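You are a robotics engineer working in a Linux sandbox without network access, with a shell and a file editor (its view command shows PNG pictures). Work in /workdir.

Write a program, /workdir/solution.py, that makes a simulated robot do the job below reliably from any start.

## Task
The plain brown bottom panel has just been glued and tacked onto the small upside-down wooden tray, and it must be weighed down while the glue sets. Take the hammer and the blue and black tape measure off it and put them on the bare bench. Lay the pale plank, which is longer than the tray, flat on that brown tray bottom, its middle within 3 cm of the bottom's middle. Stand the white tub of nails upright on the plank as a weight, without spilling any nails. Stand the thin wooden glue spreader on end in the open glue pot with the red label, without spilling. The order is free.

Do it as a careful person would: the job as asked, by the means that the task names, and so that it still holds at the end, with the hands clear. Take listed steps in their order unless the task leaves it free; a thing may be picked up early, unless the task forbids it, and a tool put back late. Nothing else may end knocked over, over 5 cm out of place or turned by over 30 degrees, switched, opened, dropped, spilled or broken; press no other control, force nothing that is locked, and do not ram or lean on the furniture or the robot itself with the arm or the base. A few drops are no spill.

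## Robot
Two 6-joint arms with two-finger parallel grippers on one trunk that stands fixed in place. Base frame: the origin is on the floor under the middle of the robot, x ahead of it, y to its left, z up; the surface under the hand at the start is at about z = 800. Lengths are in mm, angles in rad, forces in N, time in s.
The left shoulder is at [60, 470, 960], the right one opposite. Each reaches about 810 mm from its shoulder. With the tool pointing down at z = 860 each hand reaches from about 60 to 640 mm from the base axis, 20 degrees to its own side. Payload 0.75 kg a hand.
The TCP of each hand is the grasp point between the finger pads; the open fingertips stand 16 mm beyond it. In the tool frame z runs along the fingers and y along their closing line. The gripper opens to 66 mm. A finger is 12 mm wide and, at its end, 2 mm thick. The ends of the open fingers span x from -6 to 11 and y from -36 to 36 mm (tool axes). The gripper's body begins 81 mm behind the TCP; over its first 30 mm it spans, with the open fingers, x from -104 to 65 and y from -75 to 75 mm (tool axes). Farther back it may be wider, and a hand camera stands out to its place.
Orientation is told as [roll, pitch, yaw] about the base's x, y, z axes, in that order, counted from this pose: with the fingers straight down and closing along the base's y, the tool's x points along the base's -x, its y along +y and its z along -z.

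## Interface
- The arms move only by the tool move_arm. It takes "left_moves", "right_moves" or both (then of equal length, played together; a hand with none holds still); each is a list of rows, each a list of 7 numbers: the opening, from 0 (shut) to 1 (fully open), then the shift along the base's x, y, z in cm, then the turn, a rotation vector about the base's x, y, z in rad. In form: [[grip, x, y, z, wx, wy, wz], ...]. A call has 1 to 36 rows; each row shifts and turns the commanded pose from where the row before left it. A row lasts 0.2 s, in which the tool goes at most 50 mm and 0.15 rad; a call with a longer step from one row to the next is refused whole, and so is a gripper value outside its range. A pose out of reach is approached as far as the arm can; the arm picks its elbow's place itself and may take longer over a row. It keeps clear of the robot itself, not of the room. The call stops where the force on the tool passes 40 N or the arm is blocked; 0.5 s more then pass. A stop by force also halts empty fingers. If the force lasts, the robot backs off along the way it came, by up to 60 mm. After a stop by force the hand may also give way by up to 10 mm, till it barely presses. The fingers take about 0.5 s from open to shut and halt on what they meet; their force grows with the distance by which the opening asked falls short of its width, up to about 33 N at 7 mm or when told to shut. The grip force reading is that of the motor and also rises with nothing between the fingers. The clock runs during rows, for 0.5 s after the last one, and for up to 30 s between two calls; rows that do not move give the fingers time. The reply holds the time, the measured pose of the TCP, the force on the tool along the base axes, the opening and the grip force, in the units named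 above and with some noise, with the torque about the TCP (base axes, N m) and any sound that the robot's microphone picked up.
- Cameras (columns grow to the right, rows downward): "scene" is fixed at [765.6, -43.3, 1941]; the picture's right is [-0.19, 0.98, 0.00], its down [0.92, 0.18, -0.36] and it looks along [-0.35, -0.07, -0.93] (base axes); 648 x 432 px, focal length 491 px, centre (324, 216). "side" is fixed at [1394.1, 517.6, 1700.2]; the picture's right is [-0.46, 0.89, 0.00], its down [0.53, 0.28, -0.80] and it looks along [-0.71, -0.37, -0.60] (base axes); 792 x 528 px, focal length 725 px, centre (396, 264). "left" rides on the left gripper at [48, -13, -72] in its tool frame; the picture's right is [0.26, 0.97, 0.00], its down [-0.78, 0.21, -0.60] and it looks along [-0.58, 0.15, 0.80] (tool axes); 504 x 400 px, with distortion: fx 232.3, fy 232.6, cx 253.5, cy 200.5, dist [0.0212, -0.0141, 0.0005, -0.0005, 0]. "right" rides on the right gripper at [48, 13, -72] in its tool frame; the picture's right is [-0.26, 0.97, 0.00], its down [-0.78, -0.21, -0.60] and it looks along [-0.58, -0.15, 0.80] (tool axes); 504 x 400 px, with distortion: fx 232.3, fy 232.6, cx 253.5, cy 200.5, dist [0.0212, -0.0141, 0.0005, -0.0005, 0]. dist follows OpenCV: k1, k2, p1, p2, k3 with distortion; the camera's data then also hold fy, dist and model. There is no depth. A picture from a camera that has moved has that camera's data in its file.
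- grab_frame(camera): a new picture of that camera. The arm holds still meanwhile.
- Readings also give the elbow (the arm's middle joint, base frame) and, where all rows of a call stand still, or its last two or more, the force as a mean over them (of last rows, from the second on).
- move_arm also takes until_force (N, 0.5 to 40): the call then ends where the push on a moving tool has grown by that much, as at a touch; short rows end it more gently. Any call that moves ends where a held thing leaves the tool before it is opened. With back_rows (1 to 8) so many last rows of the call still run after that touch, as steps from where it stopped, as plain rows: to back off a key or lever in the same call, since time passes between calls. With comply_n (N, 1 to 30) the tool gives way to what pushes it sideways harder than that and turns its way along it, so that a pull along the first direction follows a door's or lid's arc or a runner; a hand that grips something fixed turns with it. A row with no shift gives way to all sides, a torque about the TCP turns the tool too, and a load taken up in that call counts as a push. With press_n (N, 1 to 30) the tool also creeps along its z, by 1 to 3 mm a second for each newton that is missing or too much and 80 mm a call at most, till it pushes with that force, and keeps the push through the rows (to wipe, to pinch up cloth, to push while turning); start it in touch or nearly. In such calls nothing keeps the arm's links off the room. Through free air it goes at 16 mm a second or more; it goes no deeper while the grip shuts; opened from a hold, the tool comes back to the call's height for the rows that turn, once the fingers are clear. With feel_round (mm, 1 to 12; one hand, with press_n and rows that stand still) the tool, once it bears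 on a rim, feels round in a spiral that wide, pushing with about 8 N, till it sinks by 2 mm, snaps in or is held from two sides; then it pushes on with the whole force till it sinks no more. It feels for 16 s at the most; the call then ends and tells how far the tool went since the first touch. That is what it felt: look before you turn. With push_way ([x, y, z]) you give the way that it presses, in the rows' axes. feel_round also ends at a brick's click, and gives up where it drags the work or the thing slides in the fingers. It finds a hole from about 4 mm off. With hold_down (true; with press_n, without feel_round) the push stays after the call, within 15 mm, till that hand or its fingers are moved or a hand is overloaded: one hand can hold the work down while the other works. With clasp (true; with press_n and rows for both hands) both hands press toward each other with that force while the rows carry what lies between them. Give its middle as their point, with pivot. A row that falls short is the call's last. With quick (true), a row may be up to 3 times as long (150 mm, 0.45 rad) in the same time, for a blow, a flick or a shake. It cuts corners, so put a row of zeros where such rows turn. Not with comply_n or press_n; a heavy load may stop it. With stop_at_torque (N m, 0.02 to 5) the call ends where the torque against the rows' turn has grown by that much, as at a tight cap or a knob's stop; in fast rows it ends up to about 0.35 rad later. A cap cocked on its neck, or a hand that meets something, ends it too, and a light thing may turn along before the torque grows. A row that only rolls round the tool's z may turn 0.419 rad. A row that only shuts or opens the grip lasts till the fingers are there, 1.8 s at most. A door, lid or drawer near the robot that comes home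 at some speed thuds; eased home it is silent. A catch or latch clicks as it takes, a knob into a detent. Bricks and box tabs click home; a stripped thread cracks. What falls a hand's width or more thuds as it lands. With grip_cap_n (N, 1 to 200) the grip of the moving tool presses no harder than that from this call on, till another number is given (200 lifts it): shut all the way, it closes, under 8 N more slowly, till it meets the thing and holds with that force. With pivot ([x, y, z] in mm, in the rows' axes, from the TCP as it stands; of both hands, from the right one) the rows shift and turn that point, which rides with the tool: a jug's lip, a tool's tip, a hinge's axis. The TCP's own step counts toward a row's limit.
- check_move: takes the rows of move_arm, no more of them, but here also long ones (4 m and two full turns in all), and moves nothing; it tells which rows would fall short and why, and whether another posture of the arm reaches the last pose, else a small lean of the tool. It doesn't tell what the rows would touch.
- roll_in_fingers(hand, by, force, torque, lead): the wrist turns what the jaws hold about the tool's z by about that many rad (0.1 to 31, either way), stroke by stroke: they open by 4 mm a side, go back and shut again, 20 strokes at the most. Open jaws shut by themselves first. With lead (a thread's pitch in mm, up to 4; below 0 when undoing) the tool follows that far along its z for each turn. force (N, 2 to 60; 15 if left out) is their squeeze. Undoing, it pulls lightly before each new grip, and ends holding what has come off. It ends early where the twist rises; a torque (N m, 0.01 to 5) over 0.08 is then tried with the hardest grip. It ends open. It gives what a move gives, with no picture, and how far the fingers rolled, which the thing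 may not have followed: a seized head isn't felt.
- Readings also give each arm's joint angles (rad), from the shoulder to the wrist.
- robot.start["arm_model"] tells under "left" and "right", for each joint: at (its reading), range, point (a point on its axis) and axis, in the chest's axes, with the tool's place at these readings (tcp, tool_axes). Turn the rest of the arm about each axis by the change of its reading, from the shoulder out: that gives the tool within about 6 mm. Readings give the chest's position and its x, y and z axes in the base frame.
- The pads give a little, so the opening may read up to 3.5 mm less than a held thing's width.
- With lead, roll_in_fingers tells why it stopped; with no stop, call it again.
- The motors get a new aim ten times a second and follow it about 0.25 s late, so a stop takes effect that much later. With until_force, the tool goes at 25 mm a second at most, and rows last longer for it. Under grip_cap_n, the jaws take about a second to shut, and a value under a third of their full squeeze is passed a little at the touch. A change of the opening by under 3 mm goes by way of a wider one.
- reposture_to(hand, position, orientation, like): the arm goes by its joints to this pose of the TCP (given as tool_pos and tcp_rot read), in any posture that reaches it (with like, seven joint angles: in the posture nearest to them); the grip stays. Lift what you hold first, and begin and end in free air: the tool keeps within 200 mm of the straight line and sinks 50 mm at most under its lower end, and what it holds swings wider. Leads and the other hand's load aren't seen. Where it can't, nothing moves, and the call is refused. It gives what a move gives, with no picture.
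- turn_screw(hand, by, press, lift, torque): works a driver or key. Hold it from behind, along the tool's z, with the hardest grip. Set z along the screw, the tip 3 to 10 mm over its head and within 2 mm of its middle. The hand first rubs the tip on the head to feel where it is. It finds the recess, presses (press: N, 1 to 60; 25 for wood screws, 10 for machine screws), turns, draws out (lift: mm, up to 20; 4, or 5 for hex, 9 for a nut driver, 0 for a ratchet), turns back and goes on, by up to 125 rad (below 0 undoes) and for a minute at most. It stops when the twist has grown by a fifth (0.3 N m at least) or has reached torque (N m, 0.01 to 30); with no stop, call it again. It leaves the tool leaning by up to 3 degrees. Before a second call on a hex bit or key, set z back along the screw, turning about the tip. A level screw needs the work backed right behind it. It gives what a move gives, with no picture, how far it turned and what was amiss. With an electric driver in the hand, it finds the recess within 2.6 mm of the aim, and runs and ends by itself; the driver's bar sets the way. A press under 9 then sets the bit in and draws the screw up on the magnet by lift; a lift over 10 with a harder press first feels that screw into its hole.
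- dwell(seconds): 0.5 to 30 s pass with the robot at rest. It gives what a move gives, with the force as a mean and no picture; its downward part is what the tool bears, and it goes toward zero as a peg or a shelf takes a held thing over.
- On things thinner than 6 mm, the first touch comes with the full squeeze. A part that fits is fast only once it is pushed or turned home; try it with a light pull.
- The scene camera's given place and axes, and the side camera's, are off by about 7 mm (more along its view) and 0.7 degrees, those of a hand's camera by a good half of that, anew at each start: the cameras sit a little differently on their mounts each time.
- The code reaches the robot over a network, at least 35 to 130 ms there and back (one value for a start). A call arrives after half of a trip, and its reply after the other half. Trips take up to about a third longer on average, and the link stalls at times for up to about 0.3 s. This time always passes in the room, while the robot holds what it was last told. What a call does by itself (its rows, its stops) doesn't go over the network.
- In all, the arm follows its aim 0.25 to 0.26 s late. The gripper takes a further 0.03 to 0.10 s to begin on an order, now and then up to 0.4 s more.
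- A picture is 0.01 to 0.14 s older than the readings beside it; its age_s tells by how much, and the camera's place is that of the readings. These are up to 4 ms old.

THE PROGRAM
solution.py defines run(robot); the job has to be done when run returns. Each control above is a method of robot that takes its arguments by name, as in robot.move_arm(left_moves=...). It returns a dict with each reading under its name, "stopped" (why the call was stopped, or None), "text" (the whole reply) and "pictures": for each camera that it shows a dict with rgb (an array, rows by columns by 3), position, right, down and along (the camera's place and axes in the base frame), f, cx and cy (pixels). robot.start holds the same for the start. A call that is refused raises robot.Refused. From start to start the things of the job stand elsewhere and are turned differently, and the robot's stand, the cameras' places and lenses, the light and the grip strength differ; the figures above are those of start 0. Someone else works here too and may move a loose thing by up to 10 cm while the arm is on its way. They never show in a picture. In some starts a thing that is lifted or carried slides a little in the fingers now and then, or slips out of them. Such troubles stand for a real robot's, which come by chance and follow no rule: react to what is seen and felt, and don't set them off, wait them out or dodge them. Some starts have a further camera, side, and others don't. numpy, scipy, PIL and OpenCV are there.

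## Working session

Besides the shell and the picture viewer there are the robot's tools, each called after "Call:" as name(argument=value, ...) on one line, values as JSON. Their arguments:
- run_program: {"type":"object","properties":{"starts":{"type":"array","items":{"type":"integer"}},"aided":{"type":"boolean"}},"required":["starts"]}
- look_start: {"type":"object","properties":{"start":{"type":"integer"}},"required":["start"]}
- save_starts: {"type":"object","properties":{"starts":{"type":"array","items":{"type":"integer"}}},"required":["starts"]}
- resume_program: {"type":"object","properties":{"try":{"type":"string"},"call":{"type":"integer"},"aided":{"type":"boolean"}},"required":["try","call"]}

Start 0 reads:
time_s: 0.0
left_tool_pos: [327.9, 259.2, 1041.0]
left_tcp_rot: [0.005, 0.005, -0.002]
left_contact_force: [0.1, 0.2, 1.1]
left_torque: [-0.02, 0.0, -0.03]
left_opening: 65.9
left_grasp_force: 0.0
left_joint angles: [0.667, -0.054, 0.0, 1.698, 0.0, 1.506, 0.665]
left_elbow: [92.4, 444.2, 1262.3]
right_tool_pos: [376.3, -651.6, 1059.0]
right_tcp_rot: [0.017, 0.031, 0.0]
right_contact_force: [-0.3, -1.2, 0.7]
right_torque: [0.07, 0.08, 0.0]
right_opening: 66.0
right_grasp_force: 0.1
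right_joint angles: [-0.522, 0.04, 0.0, 1.525, 0.0, 1.611, -0.522]
right_elbow: [123.0, -503.2, 1258.0]
chest position: [0.1, -0.1, 960.0]
chest axes: [[1.0, 0.0004, 0.0], [-0.0004, 1.0, 0.0], [0.0, 0.0, 1.0]]
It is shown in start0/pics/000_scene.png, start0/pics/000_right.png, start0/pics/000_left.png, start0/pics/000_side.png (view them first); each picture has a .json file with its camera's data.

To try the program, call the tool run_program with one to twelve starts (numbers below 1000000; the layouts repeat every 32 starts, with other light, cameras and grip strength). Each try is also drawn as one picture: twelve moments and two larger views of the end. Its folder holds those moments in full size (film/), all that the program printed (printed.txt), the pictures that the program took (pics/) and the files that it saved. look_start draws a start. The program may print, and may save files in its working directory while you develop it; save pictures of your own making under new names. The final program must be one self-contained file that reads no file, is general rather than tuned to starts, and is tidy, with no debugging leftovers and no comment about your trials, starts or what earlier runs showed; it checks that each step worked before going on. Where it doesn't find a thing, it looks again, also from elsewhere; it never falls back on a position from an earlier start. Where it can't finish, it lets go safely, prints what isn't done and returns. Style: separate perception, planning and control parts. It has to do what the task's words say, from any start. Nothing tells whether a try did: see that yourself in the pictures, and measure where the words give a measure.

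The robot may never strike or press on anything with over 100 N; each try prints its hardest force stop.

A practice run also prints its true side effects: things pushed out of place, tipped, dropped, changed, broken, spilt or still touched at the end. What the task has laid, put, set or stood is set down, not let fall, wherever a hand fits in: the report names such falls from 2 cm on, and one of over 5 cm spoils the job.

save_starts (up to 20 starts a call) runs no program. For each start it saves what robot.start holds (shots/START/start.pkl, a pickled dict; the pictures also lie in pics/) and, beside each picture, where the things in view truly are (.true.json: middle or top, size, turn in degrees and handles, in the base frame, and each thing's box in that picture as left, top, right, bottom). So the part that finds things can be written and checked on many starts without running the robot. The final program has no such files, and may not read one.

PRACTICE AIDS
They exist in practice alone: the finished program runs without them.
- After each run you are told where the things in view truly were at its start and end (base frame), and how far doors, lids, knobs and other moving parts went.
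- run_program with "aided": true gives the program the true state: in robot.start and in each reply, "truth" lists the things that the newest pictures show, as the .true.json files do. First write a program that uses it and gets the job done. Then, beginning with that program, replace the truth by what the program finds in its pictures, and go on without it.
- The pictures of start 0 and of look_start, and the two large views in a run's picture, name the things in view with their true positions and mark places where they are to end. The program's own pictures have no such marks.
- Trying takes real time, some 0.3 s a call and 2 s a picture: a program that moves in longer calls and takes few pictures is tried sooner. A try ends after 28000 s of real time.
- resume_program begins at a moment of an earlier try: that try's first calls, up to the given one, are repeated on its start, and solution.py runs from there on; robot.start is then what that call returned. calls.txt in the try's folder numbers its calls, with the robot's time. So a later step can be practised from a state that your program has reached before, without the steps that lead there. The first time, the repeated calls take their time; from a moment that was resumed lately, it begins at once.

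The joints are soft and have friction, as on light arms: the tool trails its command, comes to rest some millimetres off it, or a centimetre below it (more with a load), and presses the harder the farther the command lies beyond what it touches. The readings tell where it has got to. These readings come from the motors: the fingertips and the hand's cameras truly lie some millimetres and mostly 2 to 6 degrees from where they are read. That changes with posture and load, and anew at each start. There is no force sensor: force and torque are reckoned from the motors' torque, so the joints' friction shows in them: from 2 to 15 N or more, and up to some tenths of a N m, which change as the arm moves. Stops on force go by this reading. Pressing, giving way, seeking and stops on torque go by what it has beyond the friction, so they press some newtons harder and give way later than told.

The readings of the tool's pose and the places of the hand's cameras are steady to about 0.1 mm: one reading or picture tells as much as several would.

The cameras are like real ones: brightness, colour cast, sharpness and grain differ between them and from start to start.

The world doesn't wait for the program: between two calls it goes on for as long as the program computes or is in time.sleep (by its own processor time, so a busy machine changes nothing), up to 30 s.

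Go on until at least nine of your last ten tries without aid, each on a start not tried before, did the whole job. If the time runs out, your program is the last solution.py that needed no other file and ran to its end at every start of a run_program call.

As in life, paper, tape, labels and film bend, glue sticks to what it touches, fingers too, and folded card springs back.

```bash
cd /workdir; ls -laR . | head -50; nproc; free -g; python3 -c "import numpy, scipy, cv2, PIL; print(numpy.__version__, scipy.__version__, cv2.__version__, PIL.__version__)"; python3 --version
```

```text
.:
total 16
drwxr-xr-x  4 agent agent 4096 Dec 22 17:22 .
drwxr-xr-x 22 root  root  4096 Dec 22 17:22 ..
drwxr-xr-x  2 agent agent 4096 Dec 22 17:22 pics
drwxr-xr-x  3 agent agent 4096 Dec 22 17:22 start0

./pics:
total 8
drwxr-xr-x 2 agent agent 4096 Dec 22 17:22 .
drwxr-xr-x 4 agent agent 4096 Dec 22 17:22 ..

./start0:
total 12
drwxr-xr-x 3 agent agent 4096 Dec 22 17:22 .
drwxr-xr-x 4 agent agent 4096 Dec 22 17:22 ..
drwxr-xr-x 2 agent agent 4096 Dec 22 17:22 pics

./start0/pics:
total 1828
drwxr-xr-x 2 agent agent   4096 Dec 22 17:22 .
drwxr-xr-x 3 agent agent   4096 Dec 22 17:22 ..
-rw-r--r-- 1 agent agent    275 Jan  1  1970 000_left.json
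-rw-r--r-- 1 agent agent 288105 Jan  1  1970 000_left.png
-rw-r--r-- 1 agent agent    275 Jan  1  1970 000_right.json
-rw-r--r-- 1 agent agent 303765 Jan  1  1970 000_right.png
-rw-r--r-- 1 agent agent    195 Jan  1  1970 000_scene.json
-rw-r--r-- 1 agent agent 497034 Jan  1  1970 000_scene.png
-rw-r--r-- 1 agent agent    197 Jan  1  1970 000_side.json
-rw-r--r-- 1 agent agent 747258 Jan  1  1970 000_side.png
2
               total        used        free      shared  buff/cache   available
Mem:               3           0           3           0           0           3
Swap:              0           0           0
2.3.5 1.16.1 4.12.0 12.3.0
Python 3.13.15
```

View /workdir/start0/pics/000_scene.png

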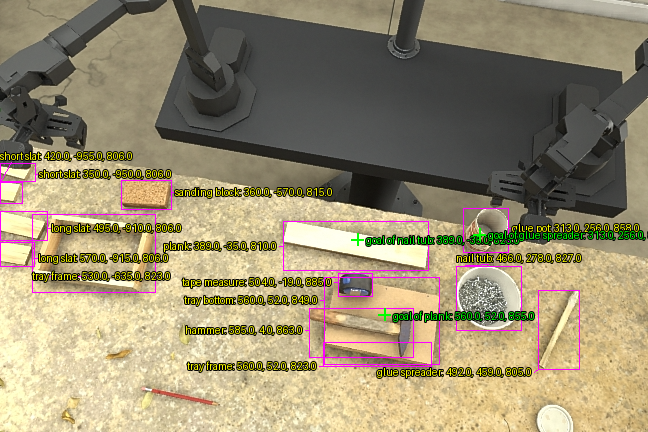

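View /workdir/start0/pics/000_side.png

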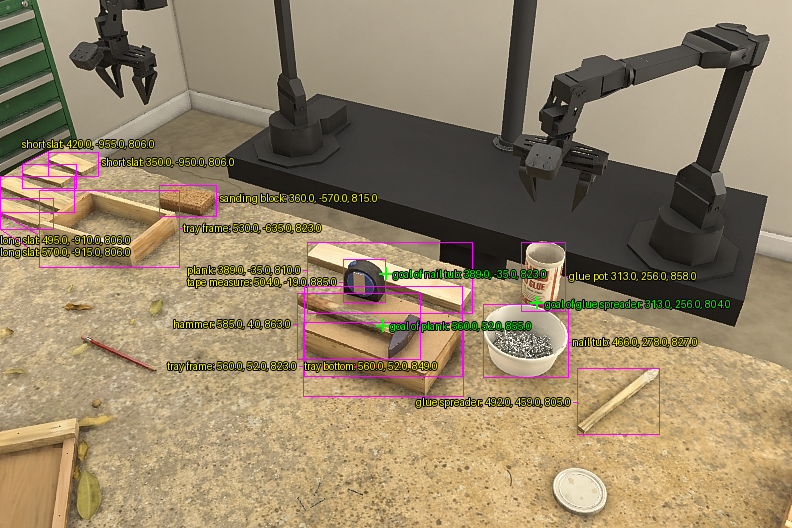

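View /workdir/start0/pics/000_left.png

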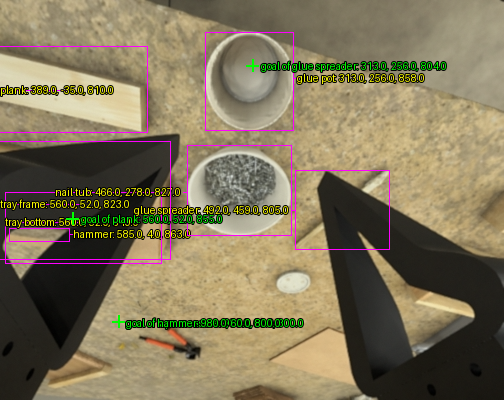

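View /workdir/start0/pics/000_right.png

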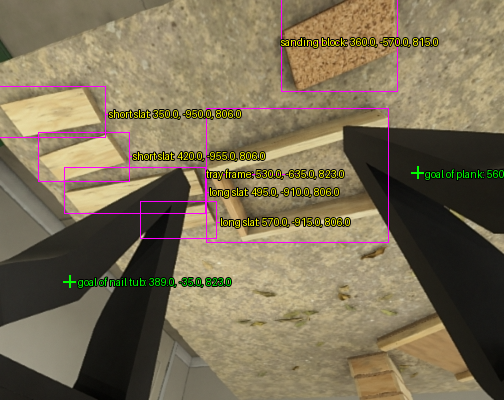

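Call:
save_starts(starts=[0,1,2,3,4,5,6,7,8,9,10,11,12,13,14,15,16,17,18,19])

```text
shots/0: start.pkl, pics/000_scene.true.json, pics/000_right.true.json, pics/000_left.true.json, pics/000_side.true.json
shots/1: start.pkl, pics/000_scene.true.json, pics/000_right.true.json, pics/000_left.true.json, pics/000_side.true.json
shots/2: start.pkl, pics/000_scene.true.json, pics/000_right.true.json, pics/000_left.true.json, pics/000_side.true.json
shots/3: start.pkl, pics/000_scene.true.json, pics/000_right.true.json, pics/000_left.true.json, pics/000_side.true.json
shots/4: start.pkl, pics/000_scene.true.json, pics/000_right.true.json, pics/000_left.true.json, pics/000_side.true.json
shots/5: start.pkl, pics/000_scene.true.json, pics/000_right.true.json, pics/000_left.true.json, pics/000_side.true.json
shots/6: start.pkl, pics/000_scene.true.json, pics/000_right.true.json, pics/000_left.true.json, pics/000_side.true.json
shots/7: start.pkl, pics/000_scene.true.json, pics/000_right.true.json, pics/000_left.true.json, pics/000_side.true.json
shots/8: start.pkl, pics/000_scene.true.json, pics/000_right.true.json, pics/000_left.true.json, pics/000_side.true.json
shots/9: start.pkl, pics/000_scene.true.json, pics/000_right.true.json, pics/000_left.true.json, pics/000_side.true.json
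shots/10: start.pkl, pics/000_scene.true.json, pics/000_right.true.json, pics/000_left.true.json, pics/000_side.true.json
shots/11: start.pkl, pics/000_scene.true.json, pics/000_right.true.json, pics/000_left.true.json, pics/000_side.true.json
shots/12: start.pkl, pics/000_scene.true.json, pics/000_right.true.json, pics/000_left.true.json, pics/000_side.true.json
shots/13: start.pkl, pics/000_scene.true.json, pics/000_right.true.json, pics/000_left.true.json, pics/000_side.true.json
shots/14: start.pkl, pics/000_scene.true.json, pics/000_right.true.json, pics/000_left.true.json, pics/000_side.true.json
shots/15: start.pkl, pics/000_scene.true.json, pics/000_right.true.json, pics/000_left.true.json, pics/000_side.true.json
shots/16: start.pkl, pics/000_scene.true.json, pics/000_right.true.json, pics/000_left.true.json, pics/000_side.true.json
shots/17: start.pkl, pics/000_scene.true.json, pics/000_right.true.json, pics/000_left.true.json, pics/000_side.true.json
shots/18: start.pkl, pics/000_scene.true.json, pics/000_right.true.json, pics/000_left.true.json, pics/000_side.true.json
shots/19: start.pkl, pics/000_scene.true.json, pics/000_right.true.json, pics/000_left.true.json, pics/000_side.true.json
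```

```bash
cd /workdir; cat start0/pics/*.json; ls -R shots | head -40; ls pics | head
```

```text
{"position": [280.8, 245.5, 1113.7], "right": [-0.2554, 0.9668, 0.0078], "down": [0.7795, 0.2012, 0.5932], "along": [0.5719, 0.1575, -0.8051], "f": 232.3, "cx": 253.5, "cy": 200.5, "fy": 232.6, "dist": [0.0212, -0.0141, 0.0005, -0.0005, 0], "model": "radial", "age_s": 0.038}{"position": [330.8, -639.3, 1132.9], "right": [0.2559, 0.9666, 0.0101], "down": [0.7941, -0.2162, 0.568], "along": [0.5513, -0.1374, -0.8229], "f": 232.3, "cx": 253.5, "cy": 200.5, "fy": 232.6, "dist": [0.0212, -0.0141, 0.0005, -0.0005, 0], "model": "radial", "age_s": 0.03}{"position": [765.6, -43.3, 1941.0], "right": [-0.1907, 0.9816, 0.0], "down": [0.9169, 0.1781, -0.3572], "along": [-0.3506, -0.0681, -0.934], "f": 490.7, "cx": 324.0, "cy": 216.0, "age_s": 0.104}{"position": [1394.1, 517.6, 1700.2], "right": [-0.4645, 0.8856, 0.0], "down": [0.5289, 0.2774, -0.8021], "along": [-0.7103, -0.3726, -0.5972], "f": 725.3, "cx": 396.0, "cy": 264.0, "age_s": 0.058}shots:
0
1
10
11
12
13
14
15
16
17
18
19
2
3
4
5
6
7
8
9

shots/0:
pics
start.pkl

shots/0/pics:
000_left.json
000_left.png
000_left.true.json
000_right.json
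000_right.png
000_right.true.json
000_scene.json
000_scene.png
000_scene.true.json
000_side.json
000_side.png
000_side.true.json
```

Call:
save_starts(starts=[20,21,22,23,24,25,26,27,28,29,30,31,32,33,34,35,36,37,38,39])

```text
shots/20: start.pkl, pics/000_scene.true.json, pics/000_right.true.json, pics/000_left.true.json, pics/000_side.true.json
shots/21: start.pkl, pics/000_scene.true.json, pics/000_right.true.json, pics/000_left.true.json, pics/000_side.true.json
shots/22: start.pkl, pics/000_scene.true.json, pics/000_right.true.json, pics/000_left.true.json, pics/000_side.true.json
shots/23: start.pkl, pics/000_scene.true.json, pics/000_right.true.json, pics/000_left.true.json, pics/000_side.true.json
shots/24: start.pkl, pics/000_scene.true.json, pics/000_right.true.json, pics/000_left.true.json, pics/000_side.true.json
shots/25: start.pkl, pics/000_scene.true.json, pics/000_right.true.json, pics/000_left.true.json, pics/000_side.true.json
shots/26: start.pkl, pics/000_scene.true.json, pics/000_right.true.json, pics/000_left.true.json, pics/000_side.true.json
shots/27: start.pkl, pics/000_scene.true.json, pics/000_right.true.json, pics/000_left.true.json, pics/000_side.true.json
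shots/28: start.pkl, pics/000_scene.true.json, pics/000_right.true.json, pics/000_left.true.json, pics/000_side.true.json
shots/29: start.pkl, pics/000_scene.true.json, pics/000_right.true.json, pics/000_left.true.json, pics/000_side.true.json
shots/30: start.pkl, pics/000_scene.true.json, pics/000_right.true.json, pics/000_left.true.json, pics/000_side.true.json
shots/31: start.pkl, pics/000_scene.true.json, pics/000_right.true.json, pics/000_left.true.json, pics/000_side.true.json
shots/32: start.pkl, pics/000_scene.true.json, pics/000_right.true.json, pics/000_left.true.json, pics/000_side.true.json
shots/33: start.pkl, pics/000_scene.true.json, pics/000_right.true.json, pics/000_left.true.json, pics/000_side.true.json
shots/34: start.pkl, pics/000_scene.true.json, pics/000_right.true.json, pics/000_left.true.json, pics/000_side.true.json
shots/35: start.pkl, pics/000_scene.true.json, pics/000_right.true.json, pics/000_left.true.json, pics/000_side.true.json
shots/36: start.pkl, pics/000_scene.true.json, pics/000_right.true.json, pics/000_left.true.json, pics/000_side.true.json
shots/37: start.pkl, pics/000_scene.true.json, pics/000_right.true.json, pics/000_left.true.json, pics/000_side.true.json
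shots/38: start.pkl, pics/000_scene.true.json, pics/000_right.true.json, pics/000_left.true.json, pics/000_side.true.json
shots/39: start.pkl, pics/000_scene.true.json, pics/000_right.true.json, pics/000_left.true.json, pics/000_side.true.json
```

```bash
cd /workdir; cat shots/0/pics/000_scene.true.json; echo; python3 -c "
import pickle
d=pickle.load(open('shots/0/start.pkl','rb'))
for k,v in d.items():
    if k=='pictures':
        for c,p in v.items(): print(c,{a:(b if a!='rgb' else b.shape) for a,b in p.items()})
    else: print(k,repr(v))
"
```

```text
{"time_s": 0.0, "things": [{"name": "tape measure", "centre": [504.0, -19.0, 885.0], "size": [72.0, 32.0, 67.0], "yaw": -85.0, "tilt": 1, "foot_top_z": [852.0, 919.0], "box": [338, 273, 372, 296]}, {"name": "concrete bench", "top": [980.0, 60.0, 800.0], "size": [2220.0, 1360.0], "yaw": 90.0}, {"name": "hammer", "centre": [585.0, 4.0, 863.0], "size": [219.0, 95.0, 23.0], "yaw": 90.0, "tilt": 0, "foot_top_z": [851.0, 875.0], "box": [309, 308, 413, 357]}, {"name": "plank", "centre": [389.0, -35.0, 810.0], "size": [343.0, 54.0, 20.0], "yaw": 90.0, "tilt": 0, "foot_top_z": [800.0, 820.0], "box": [283, 221, 428, 270]}, {"name": "tray bottom", "centre": [560.0, 52.0, 849.0], "size": [237.0, 151.0, 6.0], "yaw": 90.0, "tilt": 0, "foot_top_z": [846.0, 852.0], "box": [324, 277, 439, 364]}, {"name": "nail tub", "centre": [466.0, 278.0, 827.0], "size": [137.0, 135.0, 55.0], "yaw": -29.0, "tilt": 0, "foot_top_z": [800.0, 855.0], "box": [456, 266, 521, 330]}, {"name": "glue spreader", "centre": [492.0, 459.0, 805.0], "size": [207.0, 20.0, 10.0], "yaw": -22.0, "tilt": 0, "foot_top_z": [800.0, 810.0], "box": [538, 290, 579, 369]}, {"name": "glue pot", "top": [313.0, 256.0, 804.0], "size": [46.0, 46.0], "yaw": 158.0}, {"name": "glue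 pot", "centre": [313.0, 256.0, 858.0], "size": [70.0, 70.0, 116.0], "yaw": 158.0, "tilt": 0, "foot_top_z": [800.0, 916.0], "box": [463, 208, 508, 252]}, {"name": "sanding block", "centre": [360.0, -570.0, 815.0], "size": [110.0, 62.0, 30.0], "yaw": 98.0, "tilt": 0, "foot_top_z": [800.0, 830.0], "box": [121, 180, 171, 209]}, {"name": "tray frame", "centre": [530.0, -635.0, 823.0], "size": [236.0, 150.0, 46.0], "yaw": 94.0, "tilt": 0, "foot_top_z": [800.0, 846.0], "box": [32, 214, 155, 292]}, {"name": "long slat", "centre": [495.0, -910.0, 806.0], "size": [236.0, 46.0, 12.0], "yaw": 88.0, "tilt": 0, "foot_top_z": [800.0, 812.0], "box": [0, 211, 47, 240]}, {"name": "tray frame", "centre": [560.0, 52.0, 823.0], "size": [236.0, 150.0, 46.0], "yaw": 90.0, "tilt": 0, "foot_top_z": [800.0, 846.0], "box": [323, 342, 431, 366]}, {"name": "short slat", "centre": [350.0, -950.0, 806.0], "size": [126.0, 46.0, 12.0], "yaw": 86.0, "tilt": 0, "foot_top_z": [800.0, 812.0], "box": [0, 163, 35, 181]}, {"name": "short slat", "centre": [420.0, -955.0, 806.0], "size": [126.0, 46.0, 12.0], "yaw": 93.0, "tilt": 0, "foot_top_z": [800.0, 812.0], "box": [0, 182, 22, 203]}, {"name": "long slat", "centre": [570.0, -915.0, 806.0], "size": [236.0, 46.0, 12.0], "yaw": 92.0, "tilt": 0, "foot_top_z": [800.0, 812.0], "box": [0, 242, 34, 266]}]}
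stopped None
text 'time_s: 0.0\nleft_tool_pos: [327.9, 259.2, 1041.0]\nleft_tcp_rot: [0.005, 0.005, -0.002]\nleft_contact_force: [0.1, 0.2, 1.1]\nleft_torque: [-0.02, 0.0, -0.03]\nleft_opening: 65.9\nleft_grasp_force: 0.0\nleft_joint angles: [0.667, -0.054, 0.0, 1.698, 0.0, 1.506, 0.665]\nleft_elbow: [92.4, 444.2, 1262.3]\nright_tool_pos: [376.3, -651.6, 1059.0]\nright_tcp_rot: [0.017, 0.031, 0.0]\nright_contact_force: [-0.3, -1.2, 0.7]\nright_torque: [0.07, 0.08, 0.0]\nright_opening: 66.0\nright_grasp_force: 0.1\nright_joint angles: [-0.522, 0.04, 0.0, 1.525, 0.0, 1.611, -0.522]\nright_elbow: [123.0, -503.2, 1258.0]\nchest position: [0.1, -0.1, 960.0]\nchest axes: [[1.0, 0.0004, 0.0], [-0.0004, 1.0, 0.0], [0.0, 0.0, 1.0]]'
time_s 0.0
left_tool_pos [327.9, 259.2, 1041.0]
left_tcp_rot [0.005, 0.005, -0.002]
left_contact_force [0.1, 0.2, 1.1]
left_torque [-0.02, 0.0, -0.03]
left_opening 65.9
left_grasp_force 0.0
left_joint angles [0.667, -0.054, 0.0, 1.698, 0.0, 1.506, 0.665]
left_elbow [92.4, 444.2, 1262.3]
right_tool_pos [376.3, -651.6, 1059.0]
right_tcp_rot [0.017, 0.031, 0.0]
right_contact_force [-0.3, -1.2, 0.7]
right_torque [0.07, 0.08, 0.0]
right_opening 66.0
right_grasp_force 0.1
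right_joint angles [-0.522, 0.04, 0.0, 1.525, 0.0, 1.611, -0.522]
right_elbow [123.0, -503.2, 1258.0]
chest position [0.1, -0.1, 960.0]
chest axes [[1.0, 0.0004, 0.0], [-0.0004, 1.0, 0.0], [0.0, 0.0, 1.0]]
scene {'position': array([ 765.6,  -43.3, 1941. ]), 'right': array([-0.1907,  0.9816,  0.    ]), 'down': array([ 0.9169,  0.1781, -0.3572]), 'along': array([-0.3506, -0.0681, -0.934 ]), 'f': 490.7, 'cx': 324.0, 'cy': 216.0, 'age_s': 0.104, 'rgb': (432, 648, 3)}
right {'position': array([ 330.8, -639.3, 1132.9]), 'right': array([0.2559, 0.9666, 0.0101]), 'down': array([ 0.7941, -0.2162,  0.568 ]), 'along': array([ 0.5513, -0.1374, -0.8229]), 'f': 232.3, 'cx': 253.5, 'cy': 200.5, 'fy': 232.6, 'dist': array([ 0.0212, -0.0141,  0.0005, -0.0005,  0.    ]), 'model': 'radial', 'age_s': 0.03, 'rgb': (400, 504, 3)}
left {'position': array([ 280.8,  245.5, 1113.7]), 'right': array([-0.2554,  0.9668,  0.0078]), 'down': array([0.7795, 0.2012, 0.5932]), 'along': array([ 0.5719,  0.1575, -0.8051]), 'f': 232.3, 'cx': 253.5, 'cy': 200.5, 'fy': 232.6, 'dist': array([ 0.0212, -0.0141,  0.0005, -0.0005,  0.    ]), 'model': 'radial', 'age_s': 0.038, 'rgb': (400, 504, 3)}
side {'position': array([1394.1,  517.6, 1700.2]), 'right': array([-0.4645,  0.8856,  0.    ]), 'down': array([ 0.5289,  0.2774, -0.8021]), 'along': array([-0.7103, -0.3726, -0.5972]), 'f': 725.3, 'cx': 396.0, 'cy': 264.0, 'age_s': 0.058, 'rgb': (528, 792, 3)}
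arm_model {'left': {'at': [0.66689, -0.05376, 0.0, 1.69786, 0.0, 1.50587, 0.66445], 'range': [[-3.05433, 3.05433], [-1.81514, 1.22173], [0.0, 0.0], [0.03491, 3.10669], [-3.05433, 3.05433], [-1.8326, 2.19911], [-3.05433, 3.05433]], 'point': [[60.0, 470.0, -48.0], [60.0, 470.0, 0.0], [60.0, 470.0, 0.0], [94.0, 443.2, 302.8], [250.8, 319.8, 288.1], [329.1, 258.1, 280.8], [328.4, 258.6, 176.1]], 'axis': [[0.0, 0.0, -1.0], [0.6186, 0.7857, 0.0], [0.0, 0.0, 0.0], [0.6186, 0.7857, 0.0], [-0.7836, 0.6169, 0.0731], [0.6186, 0.7857, 0.0], [0.0065, -0.0051, 1.0]], 'slides': [False, False, False, False, False, False, False], 'tcp': [327.9, 259.1, 81.1], 'tool_axes': [[-1.0, 0.0017, 0.0058], [0.0017, 1.0, 0.0051], [-0.0058, 0.0051, -1.0]]}, 'right': {'at': [-0.52168, 0.04084, 0.0, 1.52507, -0.0007, 1.61181, -0.52168], 'range': [[-3.05433, 3.05433], [-1.81514, 1.22173], [0.0, 0.0], [0.03491, 3.10669], [-3.05433, 3.05433], [-1.8326, 2.19911], [-3.05433, 3.05433]], 'point': [[60.0, -470.0, -48.1], [60.0, -470.0, 0.0], [60.0, -470.0, 0.0], [122.2, -505.8, 297.3], [295.6, -605.4, 298.3], [382.3, -655.3, 298.7], [379.0, -653.5, 194.1]], 'axis': [[0.0, 0.0, 1.0], [0.4984, 0.867, 0.0], [0.0, 0.0, 0.0], [0.4984, 0.867, 0.0], [0.8669, -0.4984, 0.0048], [0.4984, 0.867, -0.0006], [-0.0317, 0.0175, -0.9993]], 'slides': [False, False, False, False, False, False, False], 'tcp': [376.1, -651.8, 99.1], 'tool_axes': [[-0.9995, 0.0005, 0.0309], [0.0011, 0.9998, 0.0175], [-0.0309, 0.0175, -0.9994]]}}
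```

```bash
cd /workdir; mkdir -p tools view; cat > tools/summ.py <<'E'
import json,pickle,numpy as np,glob
for s in range(40):
    d=pickle.load(open(f'shots/{s}/start.pkl','rb'))
    th={}
    for f in sorted(glob.glob(f'shots/{s}/pics/*.true.json')):
        for t in json.load(open(f))['things']:
            if 'centre' in t: th.setdefault(t['name'],{})[tuple(t['centre'])]=t
            elif t['name']!='glue pot': th.setdefault(t['name'],{})[tuple(t['top'])]=t
    print('==',s,list(d['pictures']),'L',d['left_tool_pos'],'R',d['right_tool_pos'],'chest',d['chest position'], np.round(d['pictures']['scene']['position']), d['pictures']['scene']['f'], d['pictures']['scene']['rgb'].shape)
    for n in ['concrete bench','tray bottom','hammer','tape measure','plank','nail tub','glue pot','glue spreader']:
        for c,t in th.get(n,{}).items(): print('   ',n,c,t['size'],t['yaw'],t.get('tilt'))
    print('    others:',{n:list(v) for n,v in th.items() if n not in ['concrete bench','tray bottom','hammer','tape measure','plank','nail tub','glue pot','glue spreader']} if s<3 else [n for n in th if n not in ['concrete bench','tray bottom','hammer','tape measure','plank','nail tub','glue pot','glue spreader']])
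E
python3 tools/summ.py | head -230
```

```text
== 0 ['scene', 'right', 'left', 'side'] L [327.9, 259.2, 1041.0] R [376.3, -651.6, 1059.0] chest [0.1, -0.1, 960.0] [ 766.  -43. 1941.] 490.7 (432, 648, 3)
    concrete bench (980.0, 60.0, 800.0) [2220.0, 1360.0] 90.0 None
    tray bottom (560.0, 52.0, 849.0) [237.0, 151.0, 6.0] 90.0 0
    hammer (585.0, 4.0, 863.0) [219.0, 95.0, 23.0] 90.0 0
    tape measure (504.0, -19.0, 885.0) [72.0, 32.0, 67.0] -85.0 1
    plank (389.0, -35.0, 810.0) [343.0, 54.0, 20.0] 90.0 0
    nail tub (466.0, 278.0, 827.0) [137.0, 135.0, 55.0] -29.0 0
    glue pot (313.0, 256.0, 858.0) [70.0, 70.0, 116.0] 158.0 0
    glue spreader (492.0, 459.0, 805.0) [207.0, 20.0, 10.0] -22.0 0
    others: {'sanding block': [(360.0, -570.0, 815.0)], 'tray frame': [(530.0, -635.0, 823.0), (560.0, 52.0, 823.0)], 'long slat': [(495.0, -910.0, 806.0), (570.0, -915.0, 806.0)], 'short slat': [(350.0, -950.0, 806.0), (420.0, -955.0, 806.0)]}
== 1 ['scene', 'right', 'left', 'side'] L [360.0, 213.5, 1065.5] R [352.9, -683.0, 993.0] chest [0.0, 0.1, 960.0] [ 570.  -89. 2021.] 548.8 (432, 648, 3)
    concrete bench (930.0, 10.0, 800.0) [2220.0, 1360.0] 90.0 None
    tray bottom (585.0, -40.0, 849.0) [237.0, 151.0, 6.0] 90.0 0
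    hammer (610.0, -88.0, 863.0) [219.0, 95.0, 23.0] 90.0 0
    tape measure (535.0, -100.0, 885.0) [72.0, 32.0, 67.0] 90.0 1
    plank (319.0, -13.0, 810.0) [343.0, 54.0, 20.0] 90.0 0
    nail tub (622.0, 215.0, 827.0) [137.0, 135.0, 55.0] 72.0 0
    glue pot (418.0, 250.0, 858.0) [70.0, 70.0, 116.0] 18.0 0
    glue spreader (420.0, 425.0, 805.0) [207.0, 20.0, 10.0] 144.0 0
    others: {'sanding block': [(310.0, -620.0, 815.0)], 'tray frame': [(480.0, -685.0, 823.0)], 'long slat': [(445.0, -960.0, 806.0), (520.0, -965.0, 806.0)], 'short slat': [(300.0, -1000.0, 806.0), (370.0, -1005.0, 806.0)], 'dry leaf': [(655.0, -622.0, 803.0)]}
== 2 ['scene', 'right', 'left', 'side'] L [336.2, 113.0, 1028.5] R [305.5, -179.0, 1088.6] chest [0.1, 0.0, 959.8] [ 569.  251. 1811.] 441.2 (432, 648, 3)
    concrete bench (930.0, 10.0, 800.0) [2220.0, 1360.0] 90.0 None
    tray bottom (510.0, -145.0, 849.0) [237.0, 151.0, 6.0] 90.0 0
    hammer (535.0, -193.0, 863.0) [219.0, 95.0, 23.0] 90.0 0
    tape measure (460.0, -205.0, 885.0) [72.0, 32.0, 67.0] 90.0 1
    plank (267.0, -132.0, 810.0) [343.0, 54.0, 20.0] 90.0 0
    nail tub (531.0, 139.0, 827.0) [137.0, 135.0, 55.0] 142.0 0
    glue pot (322.0, 202.0, 858.0) [70.0, 70.0, 116.0] 63.0 0
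    glue spreader (407.0, 374.0, 805.0) [207.0, 20.0, 10.0] 10.0 0
    others: {'tray frame': [(510.0, -145.0, 823.0)], 'twig': [(672.0, 156.0, 801.0)]}
== 3 ['scene', 'right', 'left', 'side'] L [349.7, 300.1, 1041.2] R [353.7, -11.8, 1003.6] chest [0.1, -0.1, 960.0] [ 623.  294. 1831.] 506.5 (432, 648, 3)
    concrete bench (930.0, 60.0, 800.0) [2220.0, 1360.0] 90.0 None
    tray bottom (474.0, 10.0, 849.0) [237.0, 151.0, 6.0] 90.0 0
    hammer (499.0, -38.0, 863.0) [219.0, 95.0, 23.0] 90.0 0
    tape measure (414.0, -32.0, 885.0) [72.0, 32.0, 67.0] 96.0 1
    plank (264.0, 73.0, 810.0) [343.0, 54.0, 20.0] 90.0 0
    nail tub (527.0, 264.0, 827.0) [137.0, 135.0, 55.0] 78.0 0
    glue pot (357.0, 253.0, 858.0) [70.0, 70.0, 116.0] -34.0 0
    glue spreader (423.0, 532.0, 805.0) [207.0, 20.0, 10.0] -91.0 0
    others: ['tray frame', 'twig', 'glue pot lid']
== 4 ['scene', 'right', 'left', 'side'] L [298.5, 190.5, 1097.2] R [285.4, -50.6, 1063.2] chest [-0.1, -0.0, 960.0] [ 486.  -30. 1808.] 444.0 (432, 648, 3)
    concrete bench (930.0, 60.0, 800.0) [2220.0, 1360.0] 90.0 None
    tray bottom (510.0, -38.0, 849.0) [237.0, 151.0, 6.0] 90.0 0
    hammer (535.0, -86.0, 863.0) [219.0, 95.0, 23.0] 90.0 0
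    tape measure (460.0, -98.0, 885.0) [72.0, 32.0, 67.0] 90.0 1
    plank (284.0, 3.0, 810.0) [343.0, 54.0, 20.0] 90.0 0
    nail tub (500.0, 229.0, 827.0) [137.0, 135.0, 55.0] 114.0 0
    glue pot (344.0, 255.0, 858.0) [70.0, 70.0, 116.0] 27.0 0
    glue spreader (371.0, 393.0, 805.0) [207.0, 20.0, 10.0] 178.0 0
    others: ['tray frame']
== 5 ['scene', 'right', 'left', 'side'] L [300.9, 188.0, 1079.9] R [328.4, -133.4, 1029.8] chest [0.1, 0.2, 960.1] [ 714.  119. 1802.] 510.1 (432, 648, 3)
    concrete bench (930.0, 110.0, 800.0) [2220.0, 1360.0] 90.0 None
    tray bottom (510.0, -6.0, 849.0) [237.0, 151.0, 6.0] 90.0 0
    hammer (536.0, -54.0, 863.0) [219.0, 95.0, 23.0] 90.0 0
    tape measure (460.0, -66.0, 885.0) [72.0, 32.0, 67.0] 90.0 1
    plank (342.0, -161.0, 810.0) [343.0, 54.0, 20.0] 90.0 0
    nail tub (552.0, 254.0, 827.0) [137.0, 135.0, 55.0] -152.0 0
    glue pot (319.0, 146.0, 858.0) [70.0, 70.0, 116.0] -89.0 0
    glue spreader (484.0, 439.0, 805.0) [207.0, 20.0, 10.0] 43.0 0
    others: ['tray frame', 'dry leaf', 'sanding block']
== 6 ['scene', 'right', 'left', 'side'] L [347.2, 69.6, 1003.9] R [293.1, -199.1, 1097.3] chest [0.1, -0.0, 960.1] [ 214.  271. 1782.] 428.3 (432, 648, 3)
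    concrete bench (980.0, 60.0, 800.0) [2220.0, 1360.0] 90.0 None
    tray bottom (560.0, -161.0, 849.0) [237.0, 151.0, 6.0] 90.0 0
    hammer (585.0, -209.0, 863.0) [219.0, 95.0, 23.0] 90.0 0
    tape measure (510.0, -221.0, 885.0) [72.0, 32.0, 67.0] 90.0 1
    plank (433.0, -201.0, 810.0) [343.0, 54.0, 20.0] 90.0 0
    nail tub (611.0, 125.0, 827.0) [137.0, 135.0, 55.0] 60.0 0
    glue pot (455.0, 156.0, 858.0) [70.0, 70.0, 116.0] 88.0 0
    glue spreader (458.0, 330.0, 805.0) [207.0, 20.0, 10.0] -46.0 0
    others: ['tray frame']
== 7 ['scene', 'right', 'left', 'side'] L [330.9, 125.6, 1047.5] R [326.2, -137.6, 1005.6] chest [0.0, -0.0, 960.1] [ 339.  251. 1814.] 475.1 (432, 648, 3)
    concrete bench (930.0, 60.0, 800.0) [2220.0, 1360.0] 90.0 None
    tray bottom (510.0, -116.0, 849.0) [237.0, 151.0, 6.0] 90.0 0
    hammer (536.0, -164.0, 863.0) [219.0, 95.0, 23.0] 90.0 0
    tape measure (461.0, -176.0, 885.0) [72.0, 32.0, 67.0] 90.0 1
    plank (292.0, -146.0, 810.0) [343.0, 54.0, 20.0] 90.0 0
    nail tub (520.0, 147.0, 827.0) [137.0, 135.0, 55.0] -39.0 0
    glue pot (357.0, 206.0, 858.0) [70.0, 70.0, 116.0] -75.0 0
    glue spreader (361.0, 395.0, 805.0) [207.0, 20.0, 10.0] 180.0 0
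    others: ['tray frame', 'dry leaf']
== 8 ['scene', 'right', 'left', 'side'] L [276.7, 88.3, 1060.8] R [364.6, -205.4, 1036.8] chest [-0.0, -0.0, 960.2] [ 485.  352. 1809.] 420.7 (432, 648, 3)
    concrete bench (930.0, 10.0, 800.0) [2220.0, 1360.0] 90.0 None
    tray bottom (510.0, -97.0, 849.0) [237.0, 151.0, 6.0] 90.0 0
    hammer (535.0, -145.0, 863.0) [219.0, 95.0, 23.0] 90.0 0
    tape measure (460.0, -157.0, 885.0) [72.0, 32.0, 67.0] 90.0 1
    plank (259.0, -214.0, 810.0) [343.0, 54.0, 20.0] 90.0 0
    nail tub (542.0, 174.0, 827.0) [137.0, 135.0, 55.0] 71.0 0
    glue pot (264.0, 205.0, 858.0) [70.0, 70.0, 116.0] 153.0 0
    glue spreader (390.0, 415.0, 805.0) [207.0, 20.0, 10.0] 28.0 0
    others: ['tray frame', 'dry leaf']
== 9 ['scene', 'right', 'left', 'side'] L [326.2, 137.8, 1026.5] R [368.1, -197.5, 1005.7] chest [0.1, -0.0, 959.9] [ 430.  216. 1866.] 406.0 (432, 648, 3)
    concrete bench (980.0, 60.0, 800.0) [2220.0, 1360.0] 90.0 None
    tray bottom (560.0, -93.0, 849.0) [237.0, 151.0, 6.0] 90.0 0
    hammer (585.0, -141.0, 863.0) [219.0, 95.0, 23.0] 90.0 0
    tape measure (510.0, -153.0, 885.0) [72.0, 32.0, 67.0] 90.0 1
    plank (371.0, -154.0, 810.0) [343.0, 54.0, 20.0] 90.0 0
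    nail tub (551.0, 174.0, 827.0) [137.0, 135.0, 55.0] 75.0 0
    glue pot (402.0, 223.0, 858.0) [70.0, 70.0, 116.0] -159.0 0
    glue spreader (407.0, 419.0, 805.0) [207.0, 20.0, 10.0] 105.0 0
    others: ['tray frame', 'dry leaf', 'sanding block']
== 10 ['scene', 'right', 'left', 'side'] L [267.3, 112.7, 1070.2] R [324.5, -141.7, 1006.0] chest [-0.1, 0.0, 960.0] [ 561.  240. 1761.] 472.0 (432, 648, 3)
    concrete bench (930.0, 10.0, 800.0) [2220.0, 1360.0] 90.0 None
    tray bottom (462.0, -40.0, 849.0) [237.0, 151.0, 6.0] 90.0 0
    hammer (488.0, -88.0, 863.0) [219.0, 95.0, 23.0] 90.0 0
    tape measure (412.0, -100.0, 885.0) [72.0, 32.0, 67.0] 90.0 1
    plank (271.0, -151.0, 810.0) [343.0, 54.0, 20.0] 90.0 0
    nail tub (488.0, 174.0, 827.0) [137.0, 135.0, 55.0] -11.0 0
    glue pot (311.0, 205.0, 858.0) [70.0, 70.0, 116.0] -142.0 0
    glue spreader (365.0, 349.0, 805.0) [207.0, 20.0, 10.0] -142.0 0
    others: ['tray frame']
== 11 ['scene', 'right', 'left', 'side'] L [358.3, 216.5, 1063.9] R [425.7, -757.1, 1000.6] chest [0.0, 0.1, 960.3] [ 234.   -4. 2058.] 547.2 (432, 648, 3)
    concrete bench (930.0, 60.0, 800.0) [2220.0, 1360.0] 90.0 None
    tray bottom (510.0, -36.0, 849.0) [237.0, 151.0, 6.0] 90.0 0
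    hammer (535.0, -84.0, 863.0) [219.0, 95.0, 23.0] 90.0 0
    tape measure (457.0, -85.0, 885.0) [72.0, 32.0, 67.0] -91.0 1
    plank (354.0, -146.0, 810.0) [343.0, 54.0, 20.0] 90.0 0
    nail tub (571.0, 208.0, 827.0) [137.0, 135.0, 55.0] 164.0 0
    glue pot (313.0, 242.0, 858.0) [70.0, 70.0, 116.0] -54.0 0
    glue spreader (421.0, 441.0, 805.0) [207.0, 20.0, 10.0] 33.0 0
    others: ['tray frame', 'long slat', 'short slat', 'sanding block', 'dry leaf']
== 12 ['scene', 'right', 'left', 'side'] L [331.4, 125.3, 1048.3] R [323.2, -719.4, 996.4] chest [-0.1, 0.1, 960.1] [ 524.   31. 2013.] 593.5 (432, 648, 3)
    concrete bench (930.0, 60.0, 800.0) [2220.0, 1360.0] 90.0 None
    tray bottom (510.0, -84.0, 849.0) [237.0, 151.0, 6.0] 90.0 0
    hammer (535.0, -132.0, 863.0) [219.0, 95.0, 23.0] 90.0 0
    tape measure (460.0, -144.0, 885.0) [72.0, 32.0, 67.0] 90.0 1
    plank (321.0, -157.0, 810.0) [343.0, 54.0, 20.0] 90.0 0
    nail tub (520.0, 237.0, 827.0) [137.0, 135.0, 55.0] 178.0 0
    glue pot (353.0, 132.0, 858.0) [70.0, 70.0, 116.0] 132.0 0
    glue spreader (315.0, 382.0, 805.0) [207.0, 20.0, 10.0] -53.0 0
    others: ['sanding block', 'tray frame', 'long slat', 'short slat']
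== 13 ['scene', 'right', 'left', 'side'] L [275.8, 89.9, 1086.3] R [289.0, -752.7, 1027.2] chest [-0.1, -0.1, 959.9] [ 550.  208. 2003.] 436.6 (432, 648, 3)
    concrete bench (980.0, 10.0, 800.0) [2220.0, 1360.0] 90.0 None
    tray bottom (560.0, -162.0, 849.0) [237.0, 151.0, 6.0] 90.0 0
    hammer (585.0, -210.0, 863.0) [219.0, 95.0, 23.0] 90.0 0
    tape measure (510.0, -222.0, 885.0) [72.0, 32.0, 67.0] 90.0 1
    plank (301.0, -237.0, 810.0) [343.0, 54.0, 20.0] 90.0 0
    nail tub (588.0, 92.0, 827.0) [137.0, 135.0, 55.0] 97.0 0
    glue pot (436.0, 164.0, 858.0) [70.0, 70.0, 116.0] -44.0 0
    glue spreader (491.0, 399.0, 805.0) [207.0, 20.0, 10.0] -73.0 0
    others: ['sanding block', 'tray frame', 'short slat', 'long slat']
== 14 ['scene', 'right', 'left', 'side'] L [280.3, 75.1, 1070.6] R [266.7, -114.1, 1091.4] chest [0.2, 0.0, 960.0] [ 658.  155. 2125.] 593.5 (432, 648, 3)
    concrete bench (930.0, 10.0, 800.0) [2220.0, 1360.0] 90.0 None
    tray bottom (510.0, -111.0, 849.0) [237.0, 151.0, 6.0] 90.0 0
    hammer (535.0, -159.0, 863.0) [219.0, 95.0, 23.0] 90.0 0
    tape measure (460.0, -171.0, 885.0) [72.0, 32.0, 67.0] 90.0 1
    plank (358.0, -197.0, 810.0) [343.0, 54.0, 20.0] 90.0 0
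    nail tub (553.0, 176.0, 827.0) [137.0, 135.0, 55.0] 172.0 0
    glue pot (312.0, 139.0, 858.0) [70.0, 70.0, 116.0] 71.0 0
    glue spreader (321.0, 323.0, 805.0) [207.0, 20.0, 10.0] 179.0 0
    others: ['tray frame']
== 15 ['scene', 'right', 'left', 'side'] L [324.4, 143.0, 1006.1] R [357.9, -216.8, 1049.1] chest [0.2, 0.2, 959.9] [ 608.  216. 1831.] 417.1 (432, 648, 3)
    concrete bench (980.0, 60.0, 800.0) [2220.0, 1360.0] 90.0 None
    tray bottom (560.0, -116.0, 849.0) [237.0, 151.0, 6.0] 90.0 0
    hammer (585.0, -164.0, 863.0) [219.0, 95.0, 23.0] 90.0 0
    tape measure (510.0, -176.0, 885.0) [72.0, 32.0, 67.0] 90.0 1
    plank (330.0, -156.0, 810.0) [343.0, 54.0, 20.0] 90.0 0
    nail tub (609.0, 106.0, 827.0) [137.0, 135.0, 55.0] -152.0 0
    glue pot (335.0, 197.0, 858.0) [70.0, 70.0, 116.0] -116.0 0
    glue spreader (506.0, 379.0, 805.0) [207.0, 20.0, 10.0] -89.0 0
    others: ['tray frame', 'sanding block', 'dry leaf']
== 16 ['scene', 'right', 'left', 'side'] L [295.0, 196.4, 1111.6] R [350.3, -50.5, 1003.6] chest [0.1, -0.0, 960.0] [ 546.   94. 1836.] 490.1 (432, 648, 3)
    concrete bench (930.0, 10.0, 800.0) [2220.0, 1360.0] 90.0 None
    tray bottom (510.0, -7.0, 849.0) [237.0, 151.0, 6.0] 90.0 0
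    hammer (536.0, -55.0, 863.0) [219.0, 95.0, 23.0] 90.0 0
    tape measure (460.0, -67.0, 885.0) [72.0, 32.0, 67.0] 90.0 1
    plank (278.0, 21.0, 810.0) [343.0, 54.0, 20.0] 90.0 0
    nail tub (531.0, 219.0, 827.0) [137.0, 135.0, 55.0] 164.0 0
    glue pot (380.0, 304.0, 858.0) [70.0, 70.0, 116.0] -156.0 0
    glue spreader (506.0, 453.0, 805.0) [207.0, 20.0, 10.0] -125.0 0
    others: ['tray frame']
== 17 ['scene', 'right', 'left', 'side'] L [334.6, 115.3, 1004.7] R [314.6, -162.6, 1053.6] chest [0.0, -0.0, 960.1] [ 363.  -87. 2221.] 593.5 (432, 648, 3)
    concrete bench (930.0, 60.0, 800.0) [2220.0, 1360.0] 90.0 None
    tray bottom (510.0, -68.0, 849.0) [237.0, 151.0, 6.0] 90.0 0
    hammer (535.0, -116.0, 863.0) [219.0, 95.0, 23.0] 90.0 0
    tape measure (460.0, -128.0, 885.0) [72.0, 32.0, 67.0] 90.0 1
    plank (374.0, -147.0, 810.0) [343.0, 54.0, 20.0] 90.0 0
    nail tub (483.0, 169.0, 827.0) [137.0, 135.0, 55.0] -70.0 0
    glue pot (261.0, 148.0, 858.0) [70.0, 70.0, 116.0] -2.0 0
    glue spreader (359.0, 474.0, 805.0) [207.0, 20.0, 10.0] 35.0 0
    others: ['tray frame']
== 18 ['scene', 'right', 'left', 'side'] L [361.8, 210.2, 1036.2] R [329.1, -130.9, 1055.2] chest [-0.0, -0.1, 959.9] [ 637.   -5. 2175.] 593.5 (432, 648, 3)
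    concrete bench (930.0, 60.0, 800.0) [2220.0, 1360.0] 90.0 None
    tray bottom (510.0, -94.0, 849.0) [237.0, 151.0, 6.0] 90.0 0
    hammer (536.0, -142.0, 863.0) [219.0, 95.0, 23.0] 90.0 0
    tape measure (461.0, -154.0, 885.0) [72.0, 32.0, 67.0] 90.0 1
    plank (325.0, -76.0, 810.0) [343.0, 54.0, 20.0] 90.0 0
    nail tub (560.0, 186.0, 827.0) [137.0, 135.0, 55.0] -99.0 0
    glue pot (349.0, 197.0, 858.0) [70.0, 70.0, 116.0] -171.0 0
    glue spreader (339.0, 458.0, 805.0) [207.0, 20.0, 10.0] 171.0 0
    others: ['tray frame', 'glue pot lid']
== 19 ['scene', 'right', 'left', 'side'] L [341.2, 95.7, 1004.3] R [340.7, -286.3, 1079.8] chest [0.0, 0.0, 960.0] [ 212.   11. 1875.] 508.9 (432, 648, 3)
    concrete bench (930.0, 10.0, 800.0) [2220.0, 1360.0] 90.0 None
    tray bottom (510.0, -213.0, 849.0) [237.0, 151.0, 6.0] 90.0 0
    hammer (535.0, -261.0, 863.0) [219.0, 95.0, 23.0] 90.0 0
    tape measure (456.0, -259.0, 885.0) [72.0, 32.0, 67.0] 86.0 1
    plank (376.0, -154.0, 810.0) [343.0, 54.0, 20.0] 90.0 0
    nail tub (544.0, 43.0, 827.0) [137.0, 135.0, 55.0] 71.0 0
    glue pot (285.0, 26.0, 858.0) [70.0, 70.0, 116.0] -124.0 0
    glue spreader (496.0, 282.0, 805.0) [207.0, 20.0, 10.0] 92.0 0
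    others: ['tray frame', 'dry leaf', 'sanding block']
== 20 ['scene', 'right', 'left', 'side'] L [273.5, 97.1, 1067.1] R [269.9, -106.0, 1072.1] chest [0.1, 0.0, 960.2] [ 426.  313. 1776.] 489.3 (432, 648, 3)
    concrete bench (930.0, 60.0, 800.0) [2220.0, 1360.0] 90.0 None
    tray bottom (510.0, -66.0, 849.0) [237.0, 151.0, 6.0] 90.0 0
    hammer (536.0, -114.0, 863.0) [219.0, 95.0, 23.0] 90.0 0
    tape measure (451.0, -133.0, 885.0) [72.0, 32.0, 67.0] 93.0 1
    plank (286.0, -109.0, 810.0) [343.0, 54.0, 20.0] 90.0 0
    nail tub (575.0, 198.0, 827.0) [137.0, 135.0, 55.0] -168.0 0
    glue pot (269.0, 226.0, 858.0) [70.0, 70.0, 116.0] 113.0 0
    glue spreader (301.0, 348.0, 805.0) [207.0, 20.0, 10.0] 158.0 0
    others: ['tray frame']
== 21 ['scene', 'right', 'left', 'side'] L [380.7, 234.3, 1055.7] R [284.6, -55.4, 1061.6] chest [-0.0, -0.1, 960.2] [ 672. -101. 2121.] 593.5 (432, 648, 3)
    concrete bench (930.0, 60.0, 800.0) [2220.0, 1360.0] 90.0 None
    tray bottom (510.0, -20.0, 849.0) [237.0, 151.0, 6.0] 90.0 0
    hammer (535.0, -68.0, 863.0) [219.0, 95.0, 23.0] 90.0 0
    tape measure (460.0, -80.0, 885.0) [72.0, 32.0, 67.0] 90.0 1
    plank (274.0, -79.0, 810.0) [343.0, 54.0, 20.0] 90.0 0
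    nail tub (489.0, 216.0, 827.0) [137.0, 135.0, 55.0] -152.0 0
    glue pot (284.0, 224.0, 858.0) [70.0, 70.0, 116.0] -38.0 0
    glue spreader (454.0, 455.0, 805.0) [207.0, 20.0, 10.0] 141.0 0
    others: ['tray frame', 'glue pot lid']
== 22 ['scene', 'right', 'left', 'side'] L [322.9, 145.8, 1006.3] R [333.5, -118.0, 1040.5] chest [-0.2, 0.0, 959.8] [ 615.  -25. 1766.] 519.9 (432, 648, 3)
    concrete bench (930.0, 10.0, 800.0) [2220.0, 1360.0] 90.0 None
    tray bottom (457.0, -40.0, 849.0) [237.0, 151.0, 6.0] 90.0 0
    hammer (482.0, -88.0, 863.0) [219.0, 95.0, 23.0] 90.0 0
    tape measure (407.0, -100.0, 885.0) [72.0, 32.0, 67.0] 90.0 1
    plank (278.0, -117.0, 810.0) [343.0, 54.0, 20.0] 90.0 0
    nail tub (490.0, 179.0, 827.0) [137.0, 135.0, 55.0] -91.0 0
    glue pot (349.0, 152.0, 858.0) [70.0, 70.0, 116.0] -146.0 0
    glue spreader (432.0, 430.0, 805.0) [207.0, 20.0, 10.0] 162.0 0
    others: ['tray frame']
```

```bash
cd /workdir; cat > tools/mont.py <<'E'
import cv2,sys,numpy as np
def mont(files,cols,out,scale=1.0,labels=None):
    ims=[cv2.imread(f) if isinstance(f,str) else f for f in files]
    h=max(i.shape[0] for i in ims); w=max(i.shape[1] for i in ims)
    rows=(len(ims)+cols-1)//cols
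    M=np.zeros((rows*h,cols*w,3),np.uint8)
    for k,i in enumerate(ims):
        i=i.copy()
        if labels: cv2.putText(i,str(labels[k]),(5,20),0,0.7,(0,255,255),2)
        M[k//cols*h:k//cols*h+i.shape[0],k%cols*w:k%cols*w+i.shape[1]]=i
    if scale!=1: M=cv2.resize(M,None,fx=scale,fy=scale,interpolation=cv2.INTER_AREA if scale<1 else cv2.INTER_CUBIC)
    cv2.imwrite(out,M)
E
python3 -c "
import sys; sys.path.insert(0,'tools')
from mont import *
for k in range(4):
    r=range(k*9,k*9+9)
    mont([f'shots/{s}/pics/000_scene.png' for s in r],3,f'view/scene{k}.png',1.0,list(r))
"
```

```text
(no output)
```

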